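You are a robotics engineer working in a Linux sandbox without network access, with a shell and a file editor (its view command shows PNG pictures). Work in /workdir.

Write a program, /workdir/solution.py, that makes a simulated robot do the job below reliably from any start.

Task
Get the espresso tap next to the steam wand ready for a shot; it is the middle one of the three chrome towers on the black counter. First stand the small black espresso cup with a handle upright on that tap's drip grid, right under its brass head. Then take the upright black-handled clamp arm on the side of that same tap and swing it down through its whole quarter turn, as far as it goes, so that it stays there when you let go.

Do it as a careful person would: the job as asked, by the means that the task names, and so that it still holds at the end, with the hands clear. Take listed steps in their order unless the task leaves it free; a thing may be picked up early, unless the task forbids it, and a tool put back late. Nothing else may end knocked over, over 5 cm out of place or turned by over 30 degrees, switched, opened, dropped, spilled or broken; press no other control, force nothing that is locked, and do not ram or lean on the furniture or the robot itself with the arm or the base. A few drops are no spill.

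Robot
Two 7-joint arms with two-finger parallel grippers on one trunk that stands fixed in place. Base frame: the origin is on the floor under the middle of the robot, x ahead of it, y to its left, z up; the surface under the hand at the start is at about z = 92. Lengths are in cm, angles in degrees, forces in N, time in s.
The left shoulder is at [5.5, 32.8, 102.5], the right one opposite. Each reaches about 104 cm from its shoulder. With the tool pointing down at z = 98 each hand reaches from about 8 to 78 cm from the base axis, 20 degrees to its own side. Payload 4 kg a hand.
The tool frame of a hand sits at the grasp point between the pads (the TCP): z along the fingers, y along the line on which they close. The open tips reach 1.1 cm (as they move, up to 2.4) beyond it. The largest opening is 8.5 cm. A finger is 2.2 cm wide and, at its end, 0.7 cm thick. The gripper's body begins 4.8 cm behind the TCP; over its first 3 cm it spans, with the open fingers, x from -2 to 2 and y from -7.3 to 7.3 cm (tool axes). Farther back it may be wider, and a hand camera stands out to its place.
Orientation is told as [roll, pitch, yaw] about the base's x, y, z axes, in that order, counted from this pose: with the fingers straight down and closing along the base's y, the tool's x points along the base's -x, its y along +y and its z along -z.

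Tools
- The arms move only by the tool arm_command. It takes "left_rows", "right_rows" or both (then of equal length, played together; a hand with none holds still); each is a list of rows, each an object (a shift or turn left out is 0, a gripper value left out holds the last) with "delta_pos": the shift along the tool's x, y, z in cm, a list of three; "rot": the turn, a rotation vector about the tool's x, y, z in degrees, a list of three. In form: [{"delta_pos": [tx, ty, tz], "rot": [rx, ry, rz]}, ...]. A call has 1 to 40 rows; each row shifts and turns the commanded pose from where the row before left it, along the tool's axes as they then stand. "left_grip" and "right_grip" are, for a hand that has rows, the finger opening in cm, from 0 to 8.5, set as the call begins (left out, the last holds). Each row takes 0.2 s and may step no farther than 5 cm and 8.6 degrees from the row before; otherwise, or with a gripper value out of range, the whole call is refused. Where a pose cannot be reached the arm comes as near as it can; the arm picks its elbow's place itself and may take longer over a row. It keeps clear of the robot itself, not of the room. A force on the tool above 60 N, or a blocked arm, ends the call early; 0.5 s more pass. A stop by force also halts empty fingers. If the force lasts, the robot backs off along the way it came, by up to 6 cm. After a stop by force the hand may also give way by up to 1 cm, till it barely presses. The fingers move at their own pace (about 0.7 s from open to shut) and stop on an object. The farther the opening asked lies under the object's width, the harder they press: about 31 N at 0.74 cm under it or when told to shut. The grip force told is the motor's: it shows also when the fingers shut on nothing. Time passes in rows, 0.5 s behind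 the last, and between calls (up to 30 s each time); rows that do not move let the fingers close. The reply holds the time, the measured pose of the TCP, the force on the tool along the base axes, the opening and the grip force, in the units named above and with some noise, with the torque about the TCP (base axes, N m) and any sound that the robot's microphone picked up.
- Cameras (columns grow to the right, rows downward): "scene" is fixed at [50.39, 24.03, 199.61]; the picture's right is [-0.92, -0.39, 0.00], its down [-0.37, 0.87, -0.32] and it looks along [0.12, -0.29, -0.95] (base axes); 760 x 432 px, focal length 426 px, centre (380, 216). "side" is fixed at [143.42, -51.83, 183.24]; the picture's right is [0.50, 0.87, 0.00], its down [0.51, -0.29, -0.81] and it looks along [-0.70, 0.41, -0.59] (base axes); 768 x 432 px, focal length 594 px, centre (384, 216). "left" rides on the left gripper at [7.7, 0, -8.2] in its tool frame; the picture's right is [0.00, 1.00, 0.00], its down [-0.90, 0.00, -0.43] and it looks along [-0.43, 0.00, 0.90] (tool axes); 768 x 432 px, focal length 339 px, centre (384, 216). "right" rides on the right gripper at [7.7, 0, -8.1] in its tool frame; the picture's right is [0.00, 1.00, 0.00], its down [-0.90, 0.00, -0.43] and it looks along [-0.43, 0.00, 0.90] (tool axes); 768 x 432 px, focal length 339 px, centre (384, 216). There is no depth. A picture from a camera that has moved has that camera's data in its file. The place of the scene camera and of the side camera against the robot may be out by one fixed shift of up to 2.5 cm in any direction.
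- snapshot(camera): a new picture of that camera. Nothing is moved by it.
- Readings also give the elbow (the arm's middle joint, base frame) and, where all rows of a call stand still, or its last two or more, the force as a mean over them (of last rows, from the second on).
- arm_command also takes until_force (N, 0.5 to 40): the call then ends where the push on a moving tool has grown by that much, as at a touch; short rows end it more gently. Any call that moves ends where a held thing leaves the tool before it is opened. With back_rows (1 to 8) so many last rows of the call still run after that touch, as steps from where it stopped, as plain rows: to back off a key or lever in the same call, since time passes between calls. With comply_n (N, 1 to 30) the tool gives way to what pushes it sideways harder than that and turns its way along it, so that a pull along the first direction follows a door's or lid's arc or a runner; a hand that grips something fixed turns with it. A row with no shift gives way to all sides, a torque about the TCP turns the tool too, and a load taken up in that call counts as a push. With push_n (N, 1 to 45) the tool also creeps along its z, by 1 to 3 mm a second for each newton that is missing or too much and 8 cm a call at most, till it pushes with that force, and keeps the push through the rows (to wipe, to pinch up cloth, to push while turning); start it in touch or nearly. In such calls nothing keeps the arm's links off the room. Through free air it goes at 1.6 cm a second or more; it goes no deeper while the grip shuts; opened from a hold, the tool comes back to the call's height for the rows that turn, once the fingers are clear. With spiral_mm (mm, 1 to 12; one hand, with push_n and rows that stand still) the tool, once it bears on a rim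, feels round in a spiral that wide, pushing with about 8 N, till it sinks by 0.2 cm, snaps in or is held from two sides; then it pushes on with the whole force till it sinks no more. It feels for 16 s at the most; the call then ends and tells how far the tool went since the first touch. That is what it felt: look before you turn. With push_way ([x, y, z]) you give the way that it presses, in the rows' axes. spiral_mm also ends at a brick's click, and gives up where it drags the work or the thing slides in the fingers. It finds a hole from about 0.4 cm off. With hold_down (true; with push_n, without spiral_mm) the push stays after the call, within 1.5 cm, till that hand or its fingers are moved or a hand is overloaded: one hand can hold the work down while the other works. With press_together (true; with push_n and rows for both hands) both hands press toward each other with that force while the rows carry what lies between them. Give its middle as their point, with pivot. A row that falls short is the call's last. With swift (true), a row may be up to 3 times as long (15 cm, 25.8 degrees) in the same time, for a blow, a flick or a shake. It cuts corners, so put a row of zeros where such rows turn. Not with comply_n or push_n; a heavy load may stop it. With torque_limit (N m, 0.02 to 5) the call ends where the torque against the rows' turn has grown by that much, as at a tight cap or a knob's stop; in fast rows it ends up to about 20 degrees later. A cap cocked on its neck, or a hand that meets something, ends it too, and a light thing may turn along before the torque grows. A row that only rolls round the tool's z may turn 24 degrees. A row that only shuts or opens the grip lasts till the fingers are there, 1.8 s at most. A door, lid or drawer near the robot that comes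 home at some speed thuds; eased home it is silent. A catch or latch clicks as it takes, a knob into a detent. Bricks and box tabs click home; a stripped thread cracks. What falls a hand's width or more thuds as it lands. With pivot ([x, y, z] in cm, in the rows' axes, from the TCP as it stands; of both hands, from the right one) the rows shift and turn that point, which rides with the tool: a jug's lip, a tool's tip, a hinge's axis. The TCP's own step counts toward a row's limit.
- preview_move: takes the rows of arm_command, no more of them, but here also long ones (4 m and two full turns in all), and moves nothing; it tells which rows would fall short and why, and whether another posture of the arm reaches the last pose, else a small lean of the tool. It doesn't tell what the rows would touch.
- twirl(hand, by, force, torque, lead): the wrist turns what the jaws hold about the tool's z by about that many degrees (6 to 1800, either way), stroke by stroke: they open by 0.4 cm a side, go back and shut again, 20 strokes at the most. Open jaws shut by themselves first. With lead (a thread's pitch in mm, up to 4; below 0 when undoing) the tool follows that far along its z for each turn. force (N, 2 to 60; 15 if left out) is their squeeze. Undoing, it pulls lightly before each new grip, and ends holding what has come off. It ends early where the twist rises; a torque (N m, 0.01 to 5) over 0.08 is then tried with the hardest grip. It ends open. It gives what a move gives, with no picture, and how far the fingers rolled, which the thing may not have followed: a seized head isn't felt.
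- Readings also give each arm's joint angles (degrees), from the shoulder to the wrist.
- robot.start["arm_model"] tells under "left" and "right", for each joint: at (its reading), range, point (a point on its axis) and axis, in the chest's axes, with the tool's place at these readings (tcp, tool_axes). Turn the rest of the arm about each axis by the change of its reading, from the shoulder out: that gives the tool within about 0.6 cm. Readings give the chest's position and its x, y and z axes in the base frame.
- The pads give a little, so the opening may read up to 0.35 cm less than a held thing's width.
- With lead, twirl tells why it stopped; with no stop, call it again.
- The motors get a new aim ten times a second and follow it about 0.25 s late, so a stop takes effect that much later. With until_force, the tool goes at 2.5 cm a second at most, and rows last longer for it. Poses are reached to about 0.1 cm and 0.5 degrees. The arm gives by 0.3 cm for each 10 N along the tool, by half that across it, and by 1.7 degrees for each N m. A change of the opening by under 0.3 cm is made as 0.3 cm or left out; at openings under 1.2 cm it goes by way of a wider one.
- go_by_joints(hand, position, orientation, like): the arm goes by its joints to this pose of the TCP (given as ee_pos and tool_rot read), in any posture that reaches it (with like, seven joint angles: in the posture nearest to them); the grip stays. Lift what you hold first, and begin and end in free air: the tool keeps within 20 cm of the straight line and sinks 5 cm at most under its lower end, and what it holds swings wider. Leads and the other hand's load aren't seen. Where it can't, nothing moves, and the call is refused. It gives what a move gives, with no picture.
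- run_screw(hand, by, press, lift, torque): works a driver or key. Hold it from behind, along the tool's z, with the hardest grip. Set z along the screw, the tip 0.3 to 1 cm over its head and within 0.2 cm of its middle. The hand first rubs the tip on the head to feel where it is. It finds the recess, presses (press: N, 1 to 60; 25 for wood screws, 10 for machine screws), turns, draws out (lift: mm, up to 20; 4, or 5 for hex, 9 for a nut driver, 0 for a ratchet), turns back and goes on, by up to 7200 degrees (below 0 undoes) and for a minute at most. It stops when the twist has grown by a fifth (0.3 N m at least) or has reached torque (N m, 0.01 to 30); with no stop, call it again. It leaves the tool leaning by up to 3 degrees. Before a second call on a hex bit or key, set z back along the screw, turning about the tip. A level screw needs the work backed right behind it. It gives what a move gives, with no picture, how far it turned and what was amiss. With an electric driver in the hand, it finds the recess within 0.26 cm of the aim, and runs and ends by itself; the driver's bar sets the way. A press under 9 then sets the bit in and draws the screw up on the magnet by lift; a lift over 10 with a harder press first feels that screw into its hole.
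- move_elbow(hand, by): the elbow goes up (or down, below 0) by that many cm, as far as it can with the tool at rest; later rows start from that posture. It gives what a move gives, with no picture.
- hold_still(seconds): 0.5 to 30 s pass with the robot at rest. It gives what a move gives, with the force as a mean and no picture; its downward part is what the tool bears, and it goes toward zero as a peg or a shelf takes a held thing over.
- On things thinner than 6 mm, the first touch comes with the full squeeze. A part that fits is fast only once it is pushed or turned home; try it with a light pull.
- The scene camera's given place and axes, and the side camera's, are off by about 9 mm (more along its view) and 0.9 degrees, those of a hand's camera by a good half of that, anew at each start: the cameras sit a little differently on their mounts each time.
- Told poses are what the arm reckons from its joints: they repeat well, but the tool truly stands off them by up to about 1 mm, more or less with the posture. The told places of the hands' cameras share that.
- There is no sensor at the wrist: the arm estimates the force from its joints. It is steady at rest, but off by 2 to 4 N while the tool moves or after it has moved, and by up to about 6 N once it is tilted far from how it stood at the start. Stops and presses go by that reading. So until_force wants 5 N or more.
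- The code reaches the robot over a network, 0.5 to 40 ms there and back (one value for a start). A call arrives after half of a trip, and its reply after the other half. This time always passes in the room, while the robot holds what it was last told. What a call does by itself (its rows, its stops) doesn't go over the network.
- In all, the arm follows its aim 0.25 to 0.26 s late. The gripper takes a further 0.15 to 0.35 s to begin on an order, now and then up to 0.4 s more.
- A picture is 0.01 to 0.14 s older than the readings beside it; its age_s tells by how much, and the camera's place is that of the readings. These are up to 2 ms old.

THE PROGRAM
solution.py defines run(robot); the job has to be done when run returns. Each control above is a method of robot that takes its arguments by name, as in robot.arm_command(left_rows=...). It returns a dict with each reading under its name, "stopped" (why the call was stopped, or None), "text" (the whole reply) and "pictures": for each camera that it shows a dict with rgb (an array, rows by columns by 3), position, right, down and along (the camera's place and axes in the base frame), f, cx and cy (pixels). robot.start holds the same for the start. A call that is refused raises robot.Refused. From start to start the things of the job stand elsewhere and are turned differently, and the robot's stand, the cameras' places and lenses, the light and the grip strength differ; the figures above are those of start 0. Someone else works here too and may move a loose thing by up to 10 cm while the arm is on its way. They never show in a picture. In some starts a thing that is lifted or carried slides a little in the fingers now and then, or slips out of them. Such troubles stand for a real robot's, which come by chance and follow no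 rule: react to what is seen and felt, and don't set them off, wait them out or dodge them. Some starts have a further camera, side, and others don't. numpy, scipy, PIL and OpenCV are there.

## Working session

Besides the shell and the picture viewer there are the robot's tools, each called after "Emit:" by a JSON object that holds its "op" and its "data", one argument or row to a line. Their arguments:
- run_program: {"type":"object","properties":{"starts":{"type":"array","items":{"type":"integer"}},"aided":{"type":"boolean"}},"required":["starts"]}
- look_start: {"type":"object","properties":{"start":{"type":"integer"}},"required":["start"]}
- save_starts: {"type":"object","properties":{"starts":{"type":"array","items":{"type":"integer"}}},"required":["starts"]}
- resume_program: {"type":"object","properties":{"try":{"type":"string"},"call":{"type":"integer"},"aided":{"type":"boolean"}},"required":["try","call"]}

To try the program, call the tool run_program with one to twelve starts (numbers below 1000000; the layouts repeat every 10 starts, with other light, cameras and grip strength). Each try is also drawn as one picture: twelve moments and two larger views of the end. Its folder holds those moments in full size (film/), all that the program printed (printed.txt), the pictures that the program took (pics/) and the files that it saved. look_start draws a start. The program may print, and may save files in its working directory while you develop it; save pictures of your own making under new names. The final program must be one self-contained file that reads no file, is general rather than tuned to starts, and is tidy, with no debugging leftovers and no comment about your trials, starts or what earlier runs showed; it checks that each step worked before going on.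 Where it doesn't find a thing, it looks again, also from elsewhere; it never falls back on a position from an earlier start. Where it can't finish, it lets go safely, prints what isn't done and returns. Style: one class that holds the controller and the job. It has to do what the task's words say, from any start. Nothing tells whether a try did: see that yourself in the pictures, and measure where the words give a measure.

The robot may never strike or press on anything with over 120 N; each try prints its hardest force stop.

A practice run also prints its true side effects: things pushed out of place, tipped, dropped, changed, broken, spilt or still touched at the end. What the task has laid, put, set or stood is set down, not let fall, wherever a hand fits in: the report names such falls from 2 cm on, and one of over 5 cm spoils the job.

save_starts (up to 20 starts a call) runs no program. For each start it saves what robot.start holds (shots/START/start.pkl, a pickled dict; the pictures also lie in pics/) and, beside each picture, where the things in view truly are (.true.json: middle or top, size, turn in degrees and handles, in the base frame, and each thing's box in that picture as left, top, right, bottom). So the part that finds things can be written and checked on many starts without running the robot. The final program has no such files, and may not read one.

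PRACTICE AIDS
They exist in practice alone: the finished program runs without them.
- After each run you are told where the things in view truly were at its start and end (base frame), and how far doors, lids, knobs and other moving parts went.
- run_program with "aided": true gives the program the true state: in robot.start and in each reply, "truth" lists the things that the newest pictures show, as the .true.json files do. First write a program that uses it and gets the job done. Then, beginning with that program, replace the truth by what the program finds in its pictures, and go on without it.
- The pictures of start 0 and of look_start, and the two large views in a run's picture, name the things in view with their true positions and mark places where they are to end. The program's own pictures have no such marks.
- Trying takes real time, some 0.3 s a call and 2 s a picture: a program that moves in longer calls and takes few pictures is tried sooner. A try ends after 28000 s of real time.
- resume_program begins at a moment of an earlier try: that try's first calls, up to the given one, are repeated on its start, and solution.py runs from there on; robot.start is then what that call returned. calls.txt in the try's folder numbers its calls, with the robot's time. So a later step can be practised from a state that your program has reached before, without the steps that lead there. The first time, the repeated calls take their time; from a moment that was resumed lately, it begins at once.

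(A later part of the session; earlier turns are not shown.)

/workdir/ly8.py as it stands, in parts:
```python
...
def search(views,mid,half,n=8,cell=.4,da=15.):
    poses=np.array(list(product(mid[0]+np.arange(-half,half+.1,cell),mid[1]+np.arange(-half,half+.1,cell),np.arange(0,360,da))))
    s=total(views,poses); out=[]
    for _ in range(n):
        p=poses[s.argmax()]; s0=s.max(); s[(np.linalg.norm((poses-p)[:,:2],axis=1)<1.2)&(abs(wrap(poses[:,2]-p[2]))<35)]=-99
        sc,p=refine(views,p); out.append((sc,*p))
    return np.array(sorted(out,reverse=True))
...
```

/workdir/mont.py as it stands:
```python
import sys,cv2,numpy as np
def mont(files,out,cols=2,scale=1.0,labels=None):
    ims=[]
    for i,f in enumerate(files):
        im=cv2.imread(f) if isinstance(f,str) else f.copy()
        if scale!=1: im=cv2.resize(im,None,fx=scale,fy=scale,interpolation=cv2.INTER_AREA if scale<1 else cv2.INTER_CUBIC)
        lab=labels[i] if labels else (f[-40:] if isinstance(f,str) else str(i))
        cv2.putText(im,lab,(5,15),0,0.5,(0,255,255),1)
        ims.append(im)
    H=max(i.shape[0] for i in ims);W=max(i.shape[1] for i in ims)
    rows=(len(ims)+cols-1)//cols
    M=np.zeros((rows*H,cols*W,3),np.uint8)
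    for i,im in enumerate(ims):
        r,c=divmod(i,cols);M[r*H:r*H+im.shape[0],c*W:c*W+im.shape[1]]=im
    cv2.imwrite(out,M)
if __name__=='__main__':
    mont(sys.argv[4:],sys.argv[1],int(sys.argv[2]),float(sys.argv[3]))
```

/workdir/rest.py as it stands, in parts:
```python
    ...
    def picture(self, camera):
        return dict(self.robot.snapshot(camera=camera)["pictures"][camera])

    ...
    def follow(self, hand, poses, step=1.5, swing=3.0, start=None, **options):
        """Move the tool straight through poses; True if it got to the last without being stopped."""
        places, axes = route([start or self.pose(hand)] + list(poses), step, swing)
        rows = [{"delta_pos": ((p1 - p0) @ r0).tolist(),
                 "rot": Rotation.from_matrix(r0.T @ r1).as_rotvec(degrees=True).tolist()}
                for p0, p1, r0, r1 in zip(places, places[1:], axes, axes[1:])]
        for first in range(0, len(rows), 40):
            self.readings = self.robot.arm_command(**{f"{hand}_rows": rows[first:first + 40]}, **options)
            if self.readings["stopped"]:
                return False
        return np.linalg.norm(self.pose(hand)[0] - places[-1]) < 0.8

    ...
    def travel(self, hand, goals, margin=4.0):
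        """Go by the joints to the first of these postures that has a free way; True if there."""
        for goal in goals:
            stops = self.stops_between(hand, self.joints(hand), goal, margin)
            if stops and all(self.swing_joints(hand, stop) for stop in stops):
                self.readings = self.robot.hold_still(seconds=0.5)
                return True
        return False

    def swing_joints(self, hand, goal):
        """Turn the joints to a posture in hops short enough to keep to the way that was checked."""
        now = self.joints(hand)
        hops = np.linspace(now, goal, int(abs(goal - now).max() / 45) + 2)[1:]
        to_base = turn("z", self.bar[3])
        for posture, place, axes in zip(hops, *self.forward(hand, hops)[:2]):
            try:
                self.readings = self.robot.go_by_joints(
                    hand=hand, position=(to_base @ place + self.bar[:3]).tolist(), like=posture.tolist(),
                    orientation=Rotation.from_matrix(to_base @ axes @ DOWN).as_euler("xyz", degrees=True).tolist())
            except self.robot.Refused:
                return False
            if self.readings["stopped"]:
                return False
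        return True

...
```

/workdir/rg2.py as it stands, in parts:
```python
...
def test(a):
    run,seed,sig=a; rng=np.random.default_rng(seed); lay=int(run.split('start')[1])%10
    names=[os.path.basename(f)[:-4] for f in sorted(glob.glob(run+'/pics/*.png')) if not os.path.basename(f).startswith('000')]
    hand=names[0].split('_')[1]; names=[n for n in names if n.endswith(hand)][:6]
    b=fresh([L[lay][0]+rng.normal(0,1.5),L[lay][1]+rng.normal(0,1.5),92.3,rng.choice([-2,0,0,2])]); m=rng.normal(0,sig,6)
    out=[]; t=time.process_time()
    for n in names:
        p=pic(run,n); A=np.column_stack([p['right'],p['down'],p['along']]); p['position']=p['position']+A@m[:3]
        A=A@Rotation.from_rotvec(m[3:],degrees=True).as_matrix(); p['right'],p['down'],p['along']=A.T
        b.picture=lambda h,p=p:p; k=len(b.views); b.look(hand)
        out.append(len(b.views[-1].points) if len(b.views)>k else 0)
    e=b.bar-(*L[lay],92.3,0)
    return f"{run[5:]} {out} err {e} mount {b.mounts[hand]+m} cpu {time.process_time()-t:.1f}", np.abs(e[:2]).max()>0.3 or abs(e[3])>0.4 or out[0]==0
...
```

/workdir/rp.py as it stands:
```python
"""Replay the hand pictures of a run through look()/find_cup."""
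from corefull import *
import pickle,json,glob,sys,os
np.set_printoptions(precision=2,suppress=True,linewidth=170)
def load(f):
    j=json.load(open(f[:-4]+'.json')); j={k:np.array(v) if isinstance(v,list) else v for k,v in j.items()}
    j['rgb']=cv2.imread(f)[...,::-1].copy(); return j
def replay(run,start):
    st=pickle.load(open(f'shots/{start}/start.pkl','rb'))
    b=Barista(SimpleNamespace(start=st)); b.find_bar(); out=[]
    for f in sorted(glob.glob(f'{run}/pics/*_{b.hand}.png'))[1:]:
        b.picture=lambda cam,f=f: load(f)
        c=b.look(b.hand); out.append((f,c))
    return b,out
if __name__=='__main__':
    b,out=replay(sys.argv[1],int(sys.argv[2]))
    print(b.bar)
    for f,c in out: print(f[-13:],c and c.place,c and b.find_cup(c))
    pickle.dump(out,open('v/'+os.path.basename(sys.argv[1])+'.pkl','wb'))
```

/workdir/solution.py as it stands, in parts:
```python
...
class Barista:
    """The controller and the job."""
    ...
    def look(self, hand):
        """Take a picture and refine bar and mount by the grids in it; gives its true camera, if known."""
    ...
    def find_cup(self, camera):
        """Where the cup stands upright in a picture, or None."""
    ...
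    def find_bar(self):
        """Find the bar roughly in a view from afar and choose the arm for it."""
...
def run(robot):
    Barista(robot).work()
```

Emit:
{"op": "run_program", "data": {
  "starts": [76,77,78,79,80,81,82,83,84,85]
}}

```text
start 76: the program ran to its end; ended at 201 s after 133 calls; force stops 0; side effects: none; picture: runs/030_start76/film.png
truly, at the start (base frame, cm): espresso cup middle [67.9, 60.4, 95.1], turned 115.0 degrees; right espresso tap drip tray top [73.0, 31.5, 92.3], turned -90.0 degrees; right espresso tap clamp lever middle [74.6, 25.3, 119.4], turned to 0.0 degrees (shut 0.0, open 85.0); steam wand cloth middle [60.5, -31.6, 92.5], its own corners [[67.6, -23.8, 92.3], [67.2, -24.0, 92.9], [67.1, -39.1, 92.8], [67.4, -38.9, 92.3]], 57% lying open; milk jug middle [61.5, -12.8, 97.0], turned -140.0 degrees; espresso grinder double dose key middle [45.6, 98.5, 111.5], slid to -0.0 (shut 0.0, open 0.4); saucer middle [76.0, -21.0, 95.5], turned 101.0 degrees; saucer middle [76.0, -21.0, 94.9], turned 65.0 degrees; saucer middle [76.0, -21.0, 94.2], turned 92.0 degrees
truly, at the end (base frame, cm): espresso cup middle [72.3, 32.3, 95.1], turned 112.0 degrees; right espresso tap drip tray top [73.0, 31.5, 92.3], turned -90.0 degrees; right espresso tap clamp lever middle [71.1, 25.3, 117.4], turned to 85.0 degrees (shut 0.0, open 85.0); portafilter middle [66.8, 31.5, 106.1], turned -90.0 degrees; right espresso tap shower head middle [73.0, 31.5, 110.7], slid to 2.72 (shut 0.0, open 2.7); right espresso tap volume dial middle [67.2, 43.5, 93.9], turned to 60.0 degrees (shut 0.0, open 120.0); right espresso tap paddle middle [69.1, 31.5, 122.1], turned to 0.0 degrees (shut 0.0, open 50.0); steam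 tower stop at dial middle [67.2, 0.0, 93.9], turned to 60.0 degrees (shut 0.0, open 120.0); steam wand middle [73.0, 12.0, 120.5], slid to 0.0 (shut 0.0, open 9.8); top bar tool drawer middle [48.5, 16.0, 73.9], slid to 0.0 (shut 0.0, open 40.6); steam wand cloth middle [60.5, -31.6, 92.5], its own corners [[67.6, -23.8, 92.3], [67.2, -24.0, 92.9], [67.1, -39.1, 92.8], [67.4, -38.9, 92.3]], 57% lying open; milk jug middle [61.5, -12.8, 97.0], turned -140.0 degrees; steam tower valve middle [86.6, 10.0, 121.0], turned to 0.0 degrees (shut 0.0, open 45.0); left espresso tap clamp lever middle [74.6, 57.3, 119.4], turned to 0.0 degrees (shut 0.0, open 85.0); saucer middle [76.0, -21.0, 95.5], turned 101.0 degrees; saucer middle [76.0, -21.0, 94.9], turned 65.0 degrees
truly, parts that move: right espresso tap clamp lever turns from 0 (shut) to 85 (open) degrees: 0 at the start, 0 to 85 on the way, 85 at the end; espresso grinder double dose key slides from 0 (shut) to 4 (open) mm: -0 at the start, -0 to -0 on the way, -0 at the end; espresso grinder single dose key slides from 0 (shut) to 4 (open) mm: -0 at the start, -0 to -0 on the way, -0 at the end; espresso grinder hopper gate slides from 0 (shut) to 30 (open) mm: 0 at the start, 0 to 0 on the way, 0 at the end; left espresso tap paddle turns from 0 (shut) to 50 (open) degrees: 0 at the start, 0 to 0 on the way, 0 at the end; left espresso tap volume dial turns from 0 (shut) to 120 (open) degrees: 60 at the start, 60 to 60 on the way, 60 at the end; left espresso tap shower head slides from 0 (shut) to 27 (open) mm: 0 at the start, 0 to 0 on the way, 0 at the end; left espresso tap clamp lever turns from 0 (shut) to 85 (open) degrees: 0 at the start, 0 to 0 on the way, 0 at the end
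Done: the cup stands under the head and the clamp arm is down.

start 77: the program ran to its end; ended at 178 s after 125 calls; force stops 0; side effects: none; picture: runs/030_start77/film.png
truly, at the start (base frame, cm): espresso cup middle [75.1, 63.8, 95.1], turned 97.0 degrees; right espresso tap drip tray top [73.0, 31.5, 92.3], turned -90.0 degrees; right espresso tap clamp lever middle [74.6, 25.3, 119.4], turned to 0.0 degrees (shut 0.0, open 85.0); steam wand cloth middle [60.5, -31.6, 92.5], its own corners [[67.6, -23.8, 92.3], [67.2, -24.0, 92.9], [67.1, -39.1, 92.8], [67.4, -38.9, 92.3]], 57% lying open; portafilter middle [33.9, 85.0, 93.6], turned -90.0 degrees; milk jug middle [61.5, -12.8, 97.0], turned -140.0 degrees; hand tamper middle [52.1, 85.5, 96.5], turned 90.0 degrees; espresso grinder double dose key middle [45.6, 98.5, 111.5], slid to -0.0 (shut 0.0, open 0.4); saucer middle [76.0, -21.0, 95.5], turned 101.0 degrees; saucer middle [76.0, -21.0, 94.9], turned 65.0 degrees; saucer middle [76.0, -21.0, 94.2], turned 92.0 degrees
truly, at the end (base frame, cm): espresso cup middle [72.7, 32.6, 95.1], turned 98.0 degrees; right espresso tap drip tray top [73.0, 31.5, 92.3], turned -90.0 degrees; right espresso tap clamp lever middle [71.1, 25.3, 117.4], turned to 85.0 degrees (shut 0.0, open 85.0); portafilter middle [66.8, 31.5, 106.1], turned -90.0 degrees; right espresso tap shower head middle [73.0, 31.5, 110.7], slid to 2.72 (shut 0.0, open 2.7); right espresso tap volume dial middle [67.2, 43.5, 93.9], turned to 60.0 degrees (shut 0.0, open 120.0); right espresso tap paddle middle [69.1, 31.5, 122.1], turned to 0.0 degrees (shut 0.0, open 50.0); steam tower stop at dial middle [67.2, 0.0, 93.9], turned to 60.0 degrees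 (shut 0.0, open 120.0); steam wand middle [73.0, 12.0, 120.5], slid to 0.0 (shut 0.0, open 9.8); top bar tool drawer middle [48.5, 16.0, 73.9], slid to 0.0 (shut 0.0, open 40.6); steam wand cloth middle [60.5, -31.6, 92.5], its own corners [[67.6, -23.8, 92.3], [67.2, -24.0, 92.9], [67.1, -39.1, 92.8], [67.4, -38.9, 92.3]], 57% lying open; milk jug middle [61.5, -12.8, 97.0], turned -140.0 degrees; steam tower valve middle [86.6, 10.0, 121.0], turned to 0.0 degrees (shut 0.0, open 45.0); left espresso tap clamp lever middle [74.6, 57.3, 119.4], turned to 0.0 degrees (shut 0.0, open 85.0); saucer middle [76.0, -21.0, 95.5], turned 101.0 degrees; saucer middle [76.0, -21.0, 94.9], turned 65.0 degrees
truly, parts that move: right espresso tap clamp lever turns from 0 (shut) to 85 (open) degrees: 0 at the start, 0 to 85 on the way, 85 at the end; espresso grinder double dose key slides from 0 (shut) to 4 (open) mm: -0 at the start, -0 to -0 on the way, -0 at the end; espresso grinder single dose key slides from 0 (shut) to 4 (open) mm: -0 at the start, -0 to -0 on the way, -0 at the end; espresso grinder hopper gate slides from 0 (shut) to 30 (open) mm: 0 at the start, 0 to 0 on the way, 0 at the end; left espresso tap paddle turns from 0 (shut) to 50 (open) degrees: 0 at the start, 0 to 0 on the way, 0 at the end; left espresso tap shower head slides from 0 (shut) to 27 (open) mm: 0 at the start, 0 to 0 on the way, 0 at the end; left espresso tap volume dial turns from 0 (shut) to 120 (open) degrees: 60 at the start, 60 to 60 on the way, 60 at the end; left espresso tap clamp lever turns from 0 (shut) to 85 (open) degrees: 0 at the start, 0 to 0 on the way, 0 at the end
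Done: the cup stands under the head and the clamp arm is down.

start 78: the program ran to its end; ended at 145 s after 105 calls; force stops 0; side effects: none; picture: runs/030_start78/film.png
truly, at the start (base frame, cm): espresso cup middle [73.5, 59.5, 95.1], turned -8.0 degrees; right espresso tap drip tray top [78.0, 26.5, 92.3], turned -90.0 degrees; right espresso tap clamp lever middle [79.6, 20.3, 119.4], turned to 0.0 degrees (shut 0.0, open 85.0); steam wand cloth middle [65.5, -36.6, 92.5], its own corners [[72.6, -28.8, 92.3], [72.2, -29.0, 92.9], [72.1, -44.1, 92.8], [72.4, -43.9, 92.3]], 57% lying open; portafilter middle [42.2, 80.0, 93.6], turned -90.0 degrees; milk jug middle [66.5, -17.8, 97.0], turned -140.0 degrees; espresso grinder double dose key middle [50.6, 93.5, 111.5], slid to -0.0 (shut 0.0, open 0.4)
truly, at the end (base frame, cm): espresso cup middle [79.0, 26.7, 95.1], turned 6.0 degrees; right espresso tap drip tray top [78.0, 26.5, 92.3], turned -90.0 degrees; right espresso tap clamp lever middle [76.1, 20.3, 117.4], turned to 85.0 degrees (shut 0.0, open 85.0); portafilter middle [71.8, 26.5, 106.1], turned -90.0 degrees; right espresso tap shower head middle [78.0, 26.5, 110.7], slid to 2.72 (shut 0.0, open 2.7); right espresso tap volume dial middle [72.2, 38.5, 93.9], turned to 60.0 degrees (shut 0.0, open 120.0); right espresso tap paddle middle [74.1, 26.5, 122.1], turned to 0.0 degrees (shut 0.0, open 50.0); steam tower stop at dial middle [72.2, -5.0, 93.9], turned to 60.0 degrees (shut 0.0, open 120.0); steam wand middle [78.0, 7.0, 120.5], slid to 0.0 (shut 0.0, open 9.8); top bar tool drawer middle [53.5, 11.0, 73.9], slid to 0.0 (shut 0.0, open 40.6); steam wand cloth middle [65.5, -36.6, 92.5], its own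 corners [[72.6, -28.8, 92.3], [72.2, -29.0, 92.9], [72.1, -44.1, 92.8], [72.4, -43.9, 92.3]], 57% lying open; milk jug middle [66.5, -17.8, 97.0], turned -140.0 degrees; steam tower valve middle [91.6, 5.0, 121.0], turned to 0.0 degrees (shut 0.0, open 45.0); left espresso tap clamp lever middle [79.6, 52.3, 119.4], turned to 0.0 degrees (shut 0.0, open 85.0); left espresso tap shower head middle [78.0, 58.5, 113.4], slid to 0.0 (shut 0.0, open 2.7)
truly, parts that move: right espresso tap clamp lever turns from 0 (shut) to 85 (open) degrees: 0 at the start, 0 to 85 on the way, 85 at the end; espresso grinder double dose key slides from 0 (shut) to 4 (open) mm: -0 at the start, -0 to -0 on the way, -0 at the end; espresso grinder single dose key slides from 0 (shut) to 4 (open) mm: -0 at the start, -0 to -0 on the way, -0 at the end; espresso grinder hopper gate slides from 0 (shut) to 30 (open) mm: 0 at the start, 0 to 0 on the way, 0 at the end; left espresso tap paddle turns from 0 (shut) to 50 (open) degrees: 0 at the start, 0 to 0 on the way, 0 at the end; left espresso tap volume dial turns from 0 (shut) to 120 (open) degrees: 60 at the start, 60 to 60 on the way, 60 at the end; left espresso tap shower head slides from 0 (shut) to 27 (open) mm: 0 at the start, 0 to 0 on the way, 0 at the end; left espresso tap clamp lever turns from 0 (shut) to 85 (open) degrees: 0 at the start, 0 to 0 on the way, 0 at the end
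Done: the cup stands under the head and the clamp arm is down.

start 79: the program ran to its end; ended at 158 s after 109 calls; force stops 0; side effects: none; picture: runs/030_start79/film.png
truly, at the start (base frame, cm): espresso cup middle [73.0, -3.6, 95.1], turned 48.0 degrees; right espresso tap drip tray top [73.0, -38.5, 92.3], turned -90.0 degrees; right espresso tap clamp lever middle [74.6, -44.7, 119.4], turned to 0.0 degrees (shut 0.0, open 85.0); espresso grinder single dose key middle [45.6, 35.5, 111.5], slid to -0.0 (shut 0.0, open 0.4); espresso grinder double dose key middle [45.6, 28.5, 111.5], slid to -0.0 (shut 0.0, open 0.4); espresso grinder hopper gate middle [54.1, 32.0, 124.0], slid to 0.0 (shut 0.0, open 3.0); portafilter middle [52.8, 18.7, 93.6], turned -90.0 degrees; right espresso tap paddle middle [69.1, -38.5, 122.1], turned to 0.0 degrees (shut 0.0, open 50.0); portafilter middle [66.8, -38.5, 106.1], turned -90.0 degrees; right espresso tap shower head middle [73.0, -38.5, 113.4], slid to 0.0 (shut 0.0, open 2.7); right espresso tap volume dial middle [67.2, -26.5, 93.9], turned to 60.0 degrees (shut 0.0, open 120.0); jug rinser star plate middle [12.0, 58.0, 94.3], slid to -0.0 (shut 0.0, open 0.7); hand tamper middle [71.0, 19.2, 96.5], turned 90.0 degrees; left espresso tap paddle middle [69.1, -6.5, 122.1], turned to 0.0 degrees (shut 0.0, open 50.0); left espresso tap clamp lever middle [74.6, -12.7, 119.4], turned to 0.0 degrees (shut 0.0, open 85.0); steam wand middle [73.0, -58.0, 120.5], slid to 0.0 (shut 0.0, open 9.8)
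truly, at the end (base frame, cm): espresso cup middle [74.1, -38.5, 95.1], turned -7.0 degrees; right espresso tap drip tray top [73.0, -38.5, 92.3], turned -90.0 degrees; right espresso tap clamp lever middle [71.1, -44.7, 117.4], turned to 85.0 degrees (shut 0.0, open 85.0); espresso grinder single dose key middle [45.6, 35.5, 111.5], slid to -0.0 (shut 0.0, open 0.4); espresso grinder double dose key middle [45.6, 28.5, 111.5], slid to -0.0 (shut 0.0, open 0.4); portafilter middle [66.8, -38.5, 106.1], turned -90.0 degrees; espresso grinder hopper gate middle [54.1, 32.0, 124.0], slid to 0.0 (shut 0.0, open 3.0); right espresso tap shower head middle [73.0, -38.5, 110.7], slid to 2.72 (shut 0.0, open 2.7); right espresso tap volume dial middle [67.2, -26.5, 93.9], turned to 60.0 degrees (shut 0.0, open 120.0); right espresso tap paddle middle [69.1, -38.5, 122.1], turned to 0.0 degrees (shut 0.0, open 50.0); steam tower stop at dial middle [67.2, -70.0, 93.9], turned to 60.0 degrees (shut 0.0, open 120.0); steam wand middle [73.0, -58.0, 120.5], slid to 0.0 (shut 0.0, open 9.8); portafilter middle [52.8, 18.7, 93.6], turned -90.0 degrees; milk jug middle [61.5, -82.8, 97.0], turned -140.0 degrees; steam tower valve middle [86.6, -60.0, 121.0], turned to 0.0 degrees (shut 0.0, open 45.0); jug rinser star plate middle [12.0, 58.0, 94.3], slid to -0.0 (shut 0.0, open 0.7)
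truly, parts that move: right espresso tap clamp lever turns from 0 (shut) to 85 (open) degrees: 0 at the start, 0 to 85 on the way, 85 at the end; espresso grinder single dose key slides from 0 (shut) to 4 (open) mm: -0 at the start, -0 to -0 on the way, -0 at the end; espresso grinder double dose key slides from 0 (shut) to 4 (open) mm: -0 at the start, -0 to -0 on the way, -0 at the end; espresso grinder hopper gate slides from 0 (shut) to 30 (open) mm: 0 at the start, 0 to 0 on the way, 0 at the end; right espresso tap paddle turns from 0 (shut) to 50 (open) degrees: 0 at the start, 0 to 0 on the way, 0 at the end; right espresso tap shower head slides from 0 (shut) to 27 (open) mm: 0 at the start, 0 to 27.2 on the way, 27.2 at the end; right espresso tap volume dial turns from 0 (shut) to 120 (open) degrees: 60 at the start, 60 to 60 on the way, 60 at the end; jug rinser star plate slides from 0 (shut) to 7 (open) mm: -0 at the start, -0 to -0 on the way, -0 at the end
Done: the cup stands under the head and the clamp arm is down.

start 80: the program ran to its end; ended at 163 s after 119 calls; force stops 0; side effects: none; picture: runs/030_start80/film.png
truly, at the start (base frame, cm): espresso cup middle [73.1, 28.4, 95.1], turned -107.0 degrees; right espresso tap drip tray top [73.0, -8.5, 92.3], turned -90.0 degrees; right espresso tap clamp lever middle [74.6, -14.7, 119.4], turned to 0.0 degrees (shut 0.0, open 85.0); portafilter middle [46.2, 45.0, 93.6], turned -90.0 degrees; hand tamper middle [64.4, 45.5, 96.5], turned 90.0 degrees; left espresso tap paddle middle [69.1, 23.5, 122.1], turned to 0.0 degrees (shut 0.0, open 50.0); milk jug middle [61.5, -52.8, 97.0], turned -140.0 degrees; left espresso tap volume dial middle [67.2, 35.5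, 93.9], turned to 60.0 degrees (shut 0.0, open 120.0); steam tower stop at dial middle [67.2, -40.0, 93.9], turned to 60.0 degrees (shut 0.0, open 120.0); steam wand middle [73.0, -28.0, 120.5], slid to 0.0 (shut 0.0, open 9.8); left espresso tap shower head middle [73.0, 23.5, 113.4], slid to 0.0 (shut 0.0, open 2.7); left espresso tap clamp lever middle [74.6, 17.3, 119.4], turned to 0.0 degrees (shut 0.0, open 85.0); right espresso tap paddle middle [69.1, -8.5, 122.1], turned to 0.0 degrees (shut 0.0, open 50.0); portafilter middle [66.8, -8.5, 106.1], turned -90.0 degrees; right espresso tap shower head middle [73.0, -8.5, 113.4], slid to 0.0 (shut 0.0, open 2.7)
truly, at the end (base frame, cm): espresso cup middle [72.6, -9.6, 95.1], turned -110.0 degrees; right espresso tap drip tray top [73.0, -8.5, 92.3], turned -90.0 degrees; right espresso tap clamp lever middle [71.1, -14.7, 117.4], turned to 85.0 degrees (shut 0.0, open 85.0); portafilter middle [66.8, -8.5, 106.1], turned -90.0 degrees; right espresso tap shower head middle [73.0, -8.5, 110.7], slid to 2.72 (shut 0.0, open 2.7); right espresso tap paddle middle [69.1, -8.5, 122.1], turned to 0.0 degrees (shut 0.0, open 50.0); steam wand middle [73.0, -28.0, 120.5], slid to 0.0 (shut 0.0, open 9.8); portafilter middle [46.2, 45.0, 93.6], turned -90.0 degrees; right espresso tap volume dial middle [67.2, 3.5, 93.9], turned to 60.0 degrees (shut 0.0, open 120.0); steam tower stop at dial middle [67.2, -40.0, 93.9], turned to 60.0 degrees (shut 0.0, open 120.0); hand tamper middle [64.4, 45.5, 96.5], turned 90.0 degrees; left espresso tap paddle middle [69.1, 23.5, 122.1], turned to 0.0 degrees (shut 0.0, open 50.0); steam tower valve middle [86.6, -30.0, 121.0], turned to 0.0 degrees (shut 0.0, open 45.0);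 left espresso tap volume dial middle [67.2, 35.5, 93.9], turned to 60.0 degrees (shut 0.0, open 120.0); left espresso tap shower head middle [73.0, 23.5, 113.4], slid to 0.0 (shut 0.0, open 2.7); milk jug middle [61.5, -52.8, 97.0], turned -140.0 degrees
truly, parts that move: right espresso tap clamp lever turns from 0 (shut) to 85 (open) degrees: 0 at the start, 0 to 85 on the way, 85 at the end; left espresso tap paddle turns from 0 (shut) to 50 (open) degrees: 0 at the start, 0 to 0 on the way, 0 at the end; left espresso tap volume dial turns from 0 (shut) to 120 (open) degrees: 60 at the start, 60 to 60 on the way, 60 at the end; steam tower stop at dial turns from 0 (shut) to 120 (open) degrees: 60 at the start, 60 to 60 on the way, 60 at the end; steam wand slides from 0 (shut) to 98 (open) mm: 0 at the start, 0 to 0 on the way, 0 at the end; left espresso tap shower head slides from 0 (shut) to 27 (open) mm: 0 at the start, 0 to 0 on the way, 0 at the end; left espresso tap clamp lever turns from 0 (shut) to 85 (open) degrees: 0 at the start, 0 to 0 on the way, 0 at the end; right espresso tap paddle turns from 0 (shut) to 50 (open) degrees: 0 at the start, 0 to 0 on the way, 0 at the end
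Done: the cup stands under the head and the clamp arm is down.

start 81: the program ran to its end; ended at 164 s after 113 calls; force stops 0; side effects: none; picture: runs/030_start81/film.png
truly, at the start (base frame, cm): espresso cup middle [72.9, 58.7, 95.1], turned -142.0 degrees; right espresso tap drip tray top [73.0, 21.5, 92.3], turned -90.0 degrees; right espresso tap clamp lever middle [74.6, 15.3, 119.4], turned to 0.0 degrees (shut 0.0, open 85.0); steam wand cloth middle [60.5, -41.6, 92.5], its own corners [[67.6, -33.8, 92.3], [67.2, -34.0, 92.9], [67.1, -49.1, 92.8], [67.4, -48.9, 92.3]], 57% lying open; milk jug middle [61.5, -22.8, 97.0], turned -140.0 degrees; portafilter middle [41.5, 75.0, 93.6], turned -90.0 degrees; espresso grinder double dose key middle [45.6, 88.5, 111.5], slid to -0.0 (shut 0.0, open 0.4); espresso grinder single dose key middle [45.6, 95.5, 111.5], slid to -0.0 (shut 0.0, open 0.4); steam tower stop at dial middle [67.2, -10.0, 93.9], turned to 60.0 degrees (shut 0.0, open 120.0); saucer middle [76.0, -31.0, 95.5], turned 101.0 degrees; saucer middle [76.0, -31.0, 94.9], turned 65.0 degrees; saucer middle [76.0, -31.0, 94.2], turned 92.0 degrees; saucer middle [76.0, -31.0, 93.6], turned 111.0 degrees; hand tamper middle [59.7, 75.5, 96.5], turned 90.0 degrees; saucer middle [76.0, -31.0, 93.0], turned 67.0 degrees; espresso grinder hopper gate middle [54.1, 92.0, 124.0], slid to 0.0 (shut 0.0, open 3.0)
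truly, at the end (base frame, cm): espresso cup middle [72.1, 21.9, 95.1], turned -179.0 degrees; right espresso tap drip tray top [73.0, 21.5, 92.3], turned -90.0 degrees; right espresso tap clamp lever middle [71.1, 15.3, 117.4], turned to 85.0 degrees (shut 0.0, open 85.0); portafilter middle [66.8, 21.5, 106.1], turned -90.0 degrees; right espresso tap shower head middle [73.0, 21.5, 110.7], slid to 2.72 (shut 0.0, open 2.7); right espresso tap paddle middle [69.1, 21.5, 122.1], turned to 0.0 degrees (shut 0.0, open 50.0); steam wand middle [73.0, 2.0, 120.5], slid to 0.0 (shut 0.0, open 9.8); right espresso tap volume dial middle [67.2, 33.5, 93.9], turned to 60.0 degrees (shut 0.0, open 120.0); steam tower stop at dial middle [67.2, -10.0, 93.9], turned to 60.0 degrees (shut 0.0, open 120.0); steam wand cloth middle [60.5, -41.6, 92.5], its own corners [[67.6, -33.8, 92.3], [67.2, -34.0, 92.9], [67.1, -49.1, 92.8], [67.4, -48.9, 92.3]], 57% lying open; milk jug middle [61.5, -22.8, 97.0], turned -140.0 degrees; steam tower valve middle [86.6, 0.0, 121.0], turned to 0.0 degrees (shut 0.0, open 45.0); top bar tool drawer middle [48.5, 6.0, 73.9], slid to 0.0 (shut 0.0, open 40.6); left espresso tap clamp lever middle [74.6, 47.3, 119.4], turned to 0.0 degrees (shut 0.0, open 85.0); saucer middle [76.0, -31.0, 95.5], turned 101.0 degrees; saucer middle [76.0, -31.0, 94.9], turned 65.0 degrees
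truly, parts that move: right espresso tap clamp lever turns from 0 (shut) to 85 (open) degrees: 0 at the start, 0 to 85 on the way, 85 at the end; espresso grinder double dose key slides from 0 (shut) to 4 (open) mm: -0 at the start, -0 to -0 on the way, -0 at the end; espresso grinder single dose key slides from 0 (shut) to 4 (open) mm: -0 at the start, -0 to -0 on the way, -0 at the end; steam tower stop at dial turns from 0 (shut) to 120 (open) degrees: 60 at the start, 60 to 60 on the way, 60 at the end; espresso grinder hopper gate slides from 0 (shut) to 30 (open) mm: 0 at the start, 0 to 0 on the way, 0 at the end; left espresso tap paddle turns from 0 (shut) to 50 (open) degrees: 0 at the start, 0 to 0 on the way, 0 at the end; left espresso tap volume dial turns from 0 (shut) to 120 (open) degrees: 60 at the start, 60 to 60 on the way, 60 at the end; knock drawer slides from 0 (shut) to 312 (open) mm: 0 at the start, 0 to 0 on the way, 0 at the end
Done: the cup stands under the head and the clamp arm is down.

start 82: the program ran to its end; ended at 164 s after 115 calls; force stops 0; side effects: none; picture: runs/030_start82/film.png
truly, at the start (base frame, cm): espresso cup middle [77.7, 10.8, 95.1], turned 27.0 degrees; right espresso tap drip tray top [78.0, -23.5, 92.3], turned -90.0 degrees; right espresso tap clamp lever middle [79.6, -29.7, 119.4], turned to 0.0 degrees (shut 0.0, open 85.0); espresso grinder double dose key middle [50.6, 43.5, 111.5], slid to -0.0 (shut 0.0, open 0.4); portafilter middle [40.6, 30.0, 93.6], turned -90.0 degrees; espresso grinder single dose key middle [50.6, 50.5, 111.5], slid to -0.0 (shut 0.0, open 0.4); hand tamper middle [58.8, 30.5, 96.5], turned 90.0 degrees; espresso grinder hopper gate middle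 [59.1, 47.0, 124.0], slid to 0.0 (shut 0.0, open 3.0); knock drawer middle [48.8, 39.4, 78.2], slid to 0.0 (shut 0.0, open 31.2); right espresso tap paddle middle [74.1, -23.5, 122.1], turned to 0.0 degrees (shut 0.0, open 50.0); portafilter middle [71.8, -23.5, 106.1], turned -90.0 degrees; left espresso tap volume dial middle [72.2, 20.5, 93.9], turned to 60.0 degrees (shut 0.0, open 120.0); right espresso tap shower head middle [78.0, -23.5, 113.4], slid to 0.0 (shut 0.0, open 2.7); steam wand middle [78.0, -43.0, 120.5], slid to 0.0 (shut 0.0, open 9.8); top bar tool drawer middle [53.5, -39.0, 73.9], slid to 0.0 (shut 0.0, open 40.6)
truly, at the end (base frame, cm): espresso cup middle [78.7, -22.7, 95.1], turned 41.0 degrees; right espresso tap drip tray top [78.0, -23.5, 92.3], turned -90.0 degrees; right espresso tap clamp lever middle [76.1, -29.7, 117.4], turned to 85.0 degrees (shut 0.0, open 85.0); espresso grinder double dose key middle [50.6, 43.5, 111.5], slid to -0.0 (shut 0.0, open 0.4); portafilter middle [71.8, -23.5, 106.1], turned -90.0 degrees; right espresso tap shower head middle [78.0, -23.5, 110.7], slid to 2.72 (shut 0.0, open 2.7); portafilter middle [40.6, 30.0, 93.6], turned -90.0 degrees; espresso grinder single dose key middle [50.6, 50.5, 111.5], slid to -0.0 (shut 0.0, open 0.4); right espresso tap volume dial middle [72.2, -11.5, 93.9], turned to 60.0 degrees (shut 0.0, open 120.0); right espresso tap paddle middle [74.1, -23.5, 122.1], turned to 0.0 degrees (shut 0.0, open 50.0); steam tower stop at dial middle [72.2, -55.0, 93.9], turned to 60.0 degrees (shut 0.0, open 120.0); hand tamper middle [58.8, 30.5, 96.5], turned 90.0 degrees; steam wand middle [78.0, -43.0, 120.5], slid to 0.0 (shut 0.0, open 9.8); espresso grinder hopper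 gate middle [59.1, 47.0, 124.0], slid to 0.0 (shut 0.0, open 3.0); milk jug middle [66.5, -67.8, 97.0], turned -140.0 degrees; knock drawer middle [48.8, 39.4, 78.2], slid to 0.0 (shut 0.0, open 31.2)
truly, parts that move: right espresso tap clamp lever turns from 0 (shut) to 85 (open) degrees: 0 at the start, 0 to 85 on the way, 85 at the end; espresso grinder double dose key slides from 0 (shut) to 4 (open) mm: -0 at the start, -0 to -0 on the way, -0 at the end; espresso grinder single dose key slides from 0 (shut) to 4 (open) mm: -0 at the start, -0 to -0 on the way, -0 at the end; espresso grinder hopper gate slides from 0 (shut) to 30 (open) mm: 0 at the start, 0 to 0 on the way, 0 at the end; knock drawer slides from 0 (shut) to 312 (open) mm: 0 at the start, 0 to 0 on the way, 0 at the end; right espresso tap paddle turns from 0 (shut) to 50 (open) degrees: 0 at the start, 0 to 0 on the way, 0 at the end; left espresso tap volume dial turns from 0 (shut) to 120 (open) degrees: 60 at the start, 60 to 60 on the way, 60 at the end; right espresso tap shower head slides from 0 (shut) to 27 (open) mm: 0 at the start, 0 to 27.2 on the way, 27.2 at the end
Done: the cup stands under the head and the clamp arm is down.

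start 83: the program ran to its end; ended at 151 s after 114 calls; force stops 0; side effects: none; picture: runs/030_start83/film.png
truly, at the start (base frame, cm): espresso cup middle [74.2, 43.8, 95.1], turned 74.0 degrees; right espresso tap drip tray top [78.0, 6.5, 92.3], turned -90.0 degrees; right espresso tap clamp lever middle [79.6, 0.3, 119.4], turned to 0.0 degrees (shut 0.0, open 85.0); milk jug middle [66.5, -37.8, 97.0], turned -140.0 degrees; left espresso tap paddle middle [74.1, 38.5, 122.1], turned to 0.0 degrees (shut 0.0, open 50.0); steam tower stop at dial middle [72.2, -25.0, 93.9], turned to 60.0 degrees (shut 0.0, open 120.0); left espresso tap shower head middle [78.0, 38.5, 113.4], slid to 0.0 (shut 0.0, open 2.7); steam wand cloth middle [65.5, -56.6, 92.5], its own corners [[72.6, -48.8, 92.3], [72.2, -49.0, 92.9], [72.1, -64.1, 92.8], [72.4, -63.9, 92.3]], 57% lying open; espresso grinder double dose key middle [50.6, 73.5, 111.5], slid to -0.0 (shut 0.0, open 0.4); right espresso tap volume dial middle [72.2, 18.5, 93.9], turned to 60.0 degrees (shut 0.0, open 120.0); left espresso tap clamp lever middle [79.6, 32.3, 119.4], turned to 0.0 degrees (shut 0.0, open 85.0); left espresso tap volume dial middle [72.2, 50.5, 93.9], turned to 60.0 degrees (shut 0.0, open 120.0)
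truly, at the end (base frame, cm): espresso cup middle [78.0, 7.6, 95.1], turned 80.0 degrees; right espresso tap drip tray top [78.0, 6.5, 92.3], turned -90.0 degrees; right espresso tap clamp lever middle [76.1, 0.3, 117.4], turned to 85.0 degrees (shut 0.0, open 85.0); portafilter middle [71.8, 6.5, 106.1], turned -90.0 degrees; right espresso tap shower head middle [78.0, 6.5, 110.7], slid to 2.72 (shut 0.0, open 2.7); right espresso tap volume dial middle [72.2, 18.5, 93.9], turned to 60.0 degrees (shut 0.0, open 120.0); right espresso tap paddle middle [74.1, 6.5, 122.1], turned to 0.0 degrees (shut 0.0, open 50.0); steam tower stop at dial middle [72.2, -25.0, 93.9], turned to 60.0 degrees (shut 0.0, open 120.0); steam wand middle [78.0, -13.0, 120.5], slid to 0.0 (shut 0.0, open 9.8); top bar tool drawer middle [53.5, -9.0, 73.9], slid to 0.0 (shut 0.0, open 40.6); milk jug middle [66.5, -37.8, 97.0], turned -140.0 degrees; left espresso tap paddle middle [74.1, 38.5, 122.1], turned to 0.0 degrees (shut 0.0, open 50.0); steam tower valve middle [91.6, -15.0, 121.0], turned to 0.0 degrees (shut 0.0, open 45.0); left espresso tap shower head middle [78.0, 38.5, 113.4], slid to 0.0 (shut 0.0, open 2.7); espresso grinder double dose key middle [50.6, 73.5, 111.5], slid to -0.0 (shut 0.0, open 0.4); left espresso tap clamp lever middle [79.6, 32.3, 119.4], turned to 0.0 degrees (shut 0.0, open 85.0)
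truly, parts that move: right espresso tap clamp lever turns from 0 (shut) to 85 (open) degrees: 0 at the start, 0 to 85 on the way, 85 at the end; left espresso tap paddle turns from 0 (shut) to 50 (open) degrees: 0 at the start, 0 to 0 on the way, 0 at the end; steam tower stop at dial turns from 0 (shut) to 120 (open) degrees: 60 at the start, 60 to 60 on the way, 60 at the end; left espresso tap shower head slides from 0 (shut) to 27 (open) mm: 0 at the start, 0 to 0 on the way, 0 at the end; espresso grinder double dose key slides from 0 (shut) to 4 (open) mm: -0 at the start, -0 to -0 on the way, -0 at the end; right espresso tap volume dial turns from 0 (shut) to 120 (open) degrees: 60 at the start, 60 to 60 on the way, 60 at the end; left espresso tap clamp lever turns from 0 (shut) to 85 (open) degrees: 0 at the start, 0 to 0 on the way, 0 at the end; left espresso tap volume dial turns from 0 (shut) to 120 (open) degrees: 60 at the start, 60 to 60 on the way, 60 at the end
Done: the cup stands under the head and the clamp arm is down.

start 84: the program ran to its end; ended at 168 s after 113 calls; force stops 0; side effects: none; picture: runs/030_start84/film.png
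truly, at the start (base frame, cm): espresso cup middle [63.9, 11.8, 95.1], turned 173.0 degrees; right espresso tap drip tray top [68.0, -23.5, 92.3], turned -90.0 degrees; right espresso tap clamp lever middle [69.6, -29.7, 119.4], turned to 0.0 degrees (shut 0.0, open 85.0); espresso grinder double dose key middle [40.6, 43.5, 111.5], slid to -0.0 (shut 0.0, open 0.4); espresso grinder single dose key middle [40.6, 50.5, 111.5], slid to -0.0 (shut 0.0, open 0.4); portafilter middle [51.5, 30.0, 93.6], turned -90.0 degrees; right espresso tap paddle middle [64.1, -23.5, 122.1], turned to 0.0 degrees (shut 0.0, open 50.0); portafilter middle [61.8, -23.5, 106.1], turned -90.0 degrees; right espresso tap shower head middle [68.0, -23.5, 113.4], slid to 0.0 (shut 0.0, open 2.7); steam wand middle [68.0, -43.0, 120.5], slid to 0.0 (shut 0.0, open 9.8); left espresso tap volume dial middle [62.2, 20.5, 93.9], turned to 60.0 degrees (shut 0.0, open 120.0); hand tamper middle [69.7, 30.5, 96.5], turned 90.0 degrees; left espresso tap paddle middle [64.1, 8.5, 122.1], turned to 0.0 degrees (shut 0.0, open 50.0); steam tower stop at dial middle [62.2, -55.0, 93.9], turned to 60.0 degrees (shut 0.0, open 120.0); right espresso tap volume dial middle [62.2, -11.5, 93.9], turned to 60.0 degrees (shut 0.0, open 120.0); left espresso tap shower head middle [68.0, 8.5, 113.4], slid to 0.0 (shut 0.0, open 2.7)
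truly, at the end (base frame, cm): espresso cup middle [67.4, -22.5, 95.1], turned 115.0 degrees; right espresso tap drip tray top [68.0, -23.5, 92.3], turned -90.0 degrees; right espresso tap clamp lever middle [66.1, -29.7, 117.4], turned to 85.0 degrees (shut 0.0, open 85.0); espresso grinder double dose key middle [40.6, 43.5, 111.5], slid to -0.0 (shut 0.0, open 0.4); espresso grinder single dose key middle [40.6, 50.5, 111.5], slid to -0.0 (shut 0.0, open 0.4); portafilter middle [61.8, -23.5, 106.1], turned -90.0 degrees; right espresso tap shower head middle [68.0, -23.5, 110.7], slid to 2.72 (shut 0.0, open 2.7); steam tower stop at dial middle [62.2, -55.0, 93.9], turned to 60.0 degrees (shut 0.0, open 120.0); right espresso tap paddle middle [64.1, -23.5, 122.1], turned to 0.0 degrees (shut 0.0, open 50.0); steam wand middle [68.0, -43.0, 120.5], slid to 0.0 (shut 0.0, open 9.8); right espresso tap volume dial middle [62.2, -11.5, 93.9], turned to 60.0 degrees (shut 0.0, open 120.0); portafilter middle [51.5, 30.0, 93.6], turned -90.0 degrees; left espresso tap volume dial middle [62.2, 20.5, 93.9], turned to 60.0 degrees (shut 0.0, open 120.0); milk jug middle [56.5, -67.8, 97.0], turned -140.0 degrees; steam tower valve middle [81.6, -45.0, 121.0], turned to 0.0 degrees (shut 0.0, open 45.0); hand tamper middle [69.7, 30.5, 96.5], turned 90.0 degrees
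truly, parts that move: right espresso tap clamp lever turns from 0 (shut) to 85 (open) degrees: 0 at the start, 0 to 85 on the way, 85 at the end; espresso grinder double dose key slides from 0 (shut) to 4 (open) mm: -0 at the start, -0 to -0 on the way, -0 at the end; espresso grinder single dose key slides from 0 (shut) to 4 (open) mm: -0 at the start, -0 to -0 on the way, -0 at the end; right espresso tap paddle turns from 0 (shut) to 50 (open) degrees: 0 at the start, 0 to 0 on the way, 0 at the end; right espresso tap shower head slides from 0 (shut) to 27 (open) mm: 0 at the start, 0 to 27.2 on the way, 27.2 at the end; steam wand slides from 0 (shut) to 98 (open) mm: 0 at the start, 0 to 0 on the way, 0 at the end; left espresso tap volume dial turns from 0 (shut) to 120 (open) degrees: 60 at the start, 60 to 60 on the way, 60 at the end; left espresso tap paddle turns from 0 (shut) to 50 (open) degrees: 0 at the start, 0 to 0 on the way, 0 at the end
Done: the cup stands under the head and the clamp arm is down.

start 85: the program ran to its end; ended at 161 s after 110 calls; force stops 0; side effects: none; picture: runs/030_start85/film.png
truly, at the start (base frame, cm): espresso cup middle [71.1, 79.2, 95.1], turned 4.0 degrees; right espresso tap drip tray top [68.0, 46.5, 92.3], turned -90.0 degrees; right espresso tap clamp lever middle [69.6, 40.3, 119.4], turned to 0.0 degrees (shut 0.0, open 85.0); steam wand cloth middle [55.5, -16.6, 92.5], its own corners [[62.6, -8.8, 92.3], [62.2, -9.0, 92.9], [62.1, -24.1, 92.8], [62.4, -23.9, 92.3]], 57% lying open
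truly, at the end (base frame, cm): espresso cup middle [68.8, 45.6, 95.1], turned -45.0 degrees; right espresso tap drip tray top [68.0, 46.5, 92.3], turned -90.0 degrees; right espresso tap clamp lever middle [66.1, 40.3, 117.4], turned to 85.0 degrees (shut 0.0, open 85.0); portafilter middle [61.8, 46.5, 106.1], turned -90.0 degrees; right espresso tap shower head middle [68.0, 46.5, 110.7], slid to 2.72 (shut 0.0, open 2.7); right espresso tap paddle middle [64.1, 46.5, 122.1], turned to 0.0 degrees (shut 0.0, open 50.0); steam wand middle [68.0, 27.0, 120.5], slid to 0.0 (shut 0.0, open 9.8); steam tower stop at dial middle [62.2, 15.0, 93.9], turned to 60.0 degrees (shut 0.0, open 120.0); right espresso tap volume dial middle [62.2, 58.5, 93.9], turned to 60.0 degrees (shut 0.0, open 120.0); steam wand cloth middle [55.5, -16.6, 92.5], its own corners [[62.6, -8.8, 92.3], [62.2, -9.0, 92.9], [62.1, -24.1, 92.8], [62.4, -23.9, 92.3]], 57% lying open; steam tower valve middle [81.6, 25.0, 121.0], turned to 0.0 degrees (shut 0.0, open 45.0); milk jug middle [56.5, 2.2, 97.0], turned -140.0 degrees; left espresso tap clamp lever middle [69.6, 72.3, 119.4], turned to 0.0 degrees (shut 0.0, open 85.0); glass middle [91.0, 18.0, 96.5], turned 90.0 degrees
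truly, parts that move: right espresso tap clamp lever turns from 0 (shut) to 85 (open) degrees: 0 at the start, 0 to 85 on the way, 85 at the end; knock drawer slides from 0 (shut) to 312 (open) mm: 0 at the start, 0 to 0 on the way, 0 at the end; left espresso tap volume dial turns from 0 (shut) to 120 (open) degrees: 60 at the start, 60 to 60 on the way, 60 at the end; left espresso tap paddle turns from 0 (shut) to 50 (open) degrees: 0 at the start, 0 to 0 on the way, 0 at the end; left espresso tap shower head slides from 0 (shut) to 27 (open) mm: 0 at the start, 0 to 0 on the way, 0 at the end; right espresso tap volume dial turns from 0 (shut) to 120 (open) degrees: 60 at the start, 60 to 60 on the way, 60 at the end; left espresso tap clamp lever turns from 0 (shut) to 85 (open) degrees: 0 at the start, 0 to 0 on the way, 0 at the end; right espresso tap paddle turns from 0 (shut) to 50 (open) degrees: 0 at the start, 0 to 0 on the way, 0 at the end
Done: the cup stands under the head and the clamp arm is down.
```

```bash
cd /workdir && mkdir -p bak/v4 && cp solution.py core.py rest.py job.py bak/v4/ && cmp solution.py runs/030_start85/solution.py && echo same && python3 - <<'E'
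import numpy as np,glob,re,subprocess
D={76:(72.3,32.3,112,73,31.5),77:(72.7,32.6,98,73,31.5),78:(79,26.7,6,78,26.5),79:(74.1,-38.5,-7,73,-38.5),80:(72.6,-9.6,-110,73,-8.5),81:(72.1,21.9,-179,73,21.5),82:(78.7,-22.7,41,78,-23.5),83:(78,7.6,80,78,6.5),84:(67.4,-22.5,115,68,-23.5),85:(68.8,45.6,-45,68,46.5)}
print([round(float(np.hypot(x-1.3*np.cos(np.radians(a))-X,y-1.3*np.sin(np.radians(a))-Y)),2) for x,y,a,X,Y in D.values()])
m={'go_by_joints':'j','hold_still':'','snapshot':'S','arm_command':'a'}
out=[];extra=[]
for r in sorted(glob.glob('runs/030*')):
    s=''.join(m[l.split()[3]] for l in open(r+'/calls.txt') if len(l.split())>3)
    print(r[-2:],re.sub('j+','j',s).replace('aS','.'))
    P=[f for f in sorted(glob.glob(r+'/pics/*.png')) if '/000_' not in f]; out.append(P[-1])
    k=re.search('SaaSaSaaaS',s)
    if k: n=s[:k.start()+1].count('S')-1; extra+=[P[n-1],P[n]]
subprocess.run(['python3','mont.py','v/mend.png','5','0.42']+out+extra)
E
grep -nE "open\(|pickle|truth|import os|import sys|time\.sleep" solution.py
```

```text
same
[0.46, 0.22, 0.3, 0.25, 0.13, 0.58, 0.29, 0.29, 0.19, 0.12]
76 jSjSjSjSjS..jS..aa.a..aa.......................aaa.ajSaaaaaaaaaa.jS
77 jSjSjSjSjS..jS..aa...........................aa.ajSaaaaaaaaaaa.jS
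78 jSjSjSjSjS..aa........................aaa.ajSaaaaaaaaaa.jS
79 jSjSjSjSjS..aa......................aaa.ajSaaaaaaaaaa.jS
80 jSjSjSjSjS..jS..aa...........................aa.ajSaaaaaaaaaa.jS
81 jSjSjSjSjS..aa........................aaa.ajSaaaaaaaaaaa.jS
82 jSjSjSjSjS..aa..........................aaa.ajSaaaaaaaaaaa.jS
83 jSjSjSjSjS..aa............................aaa.ajSaaaaaaaaaaa.jS
84 jSjSjSjSjS..aa.....................aaa.ajSaaaaaaaaaaa.jS
85 jSjSjSjSjS..aa......................aa.ajSaaaaaaaaaaa.jS
```

View /workdir/v/mend.png

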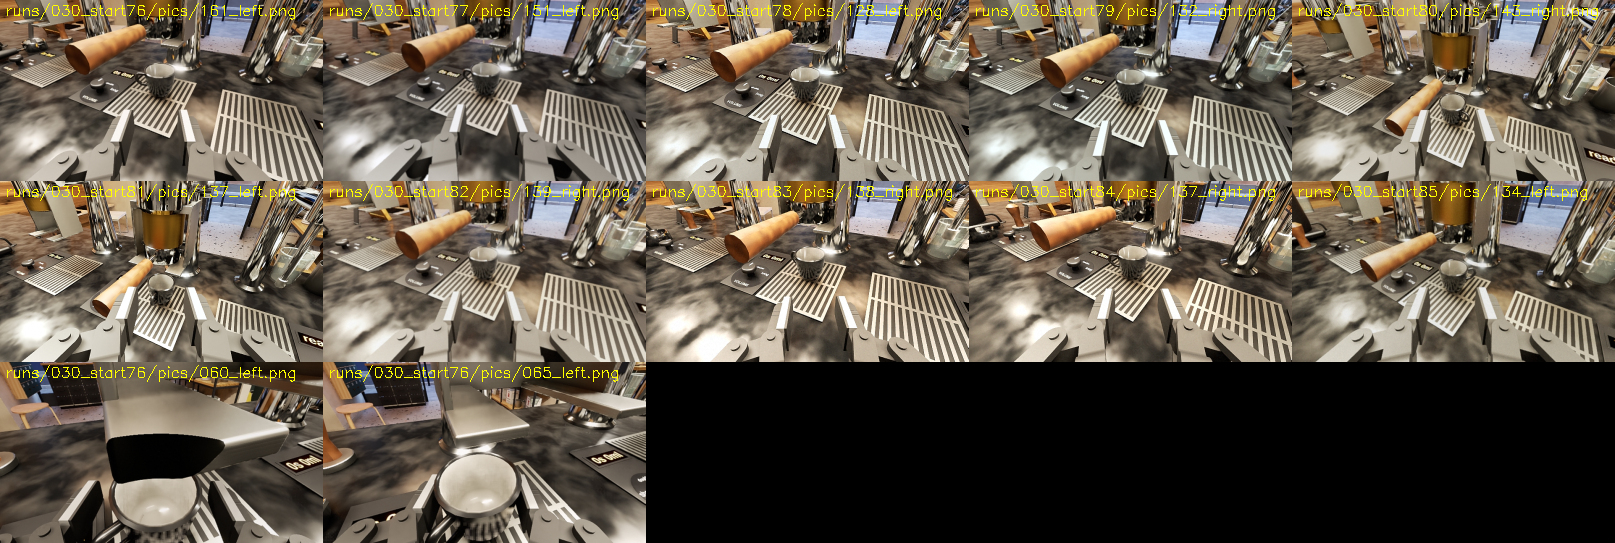

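```bash
cd /workdir && export OMP_NUM_THREADS=1 OPENBLAS_NUM_THREADS=1 && python3 - <<'E'
from rp import *
for s in (76,77,80):
    run=f'runs/030_start{s}'
    b=Barista(SimpleNamespace(start=pickle.load(open(f'shots/{s%10}/start.pkl','rb')))); b.find_bar(); o=[]
    for f in sorted(glob.glob(f'{run}/pics/*_{b.hand}.png'))[1:9]:
        b.picture=lambda cam,f=f: load(f)
        c=b.look(b.hand); p=b.find_cup(c) if c else None; o.append(None if p is None else tuple(p[:2].round(1).tolist()))
    print(s,o)
E
cmp solution.py bak/v4/solution.py && echo final in place
```

```text
76 [(-4.7, 27.9), (-4.6, 27.9), (-4.7, 27.9), (-4.7, 27.8), (-4.8, 27.9), (0.8, 34.9), (0.8, 34.9), (0.7, 35.0)]
77 [(2.2, 31.2), (2.3, 31.3), (2.2, 31.2), (2.2, 31.2), (2.2, 31.2), (-2.3, 36.2), (-2.3, 36.3), (-2.3, 36.4)]
80 [(0.5, 38.0), (0.5, 38.0), (0.3, 37.9), (0.2, 37.9), (0.6, 37.9), (2.2, 31.6), (2.1, 31.7), (2.1, 31.7)]
final in place
```

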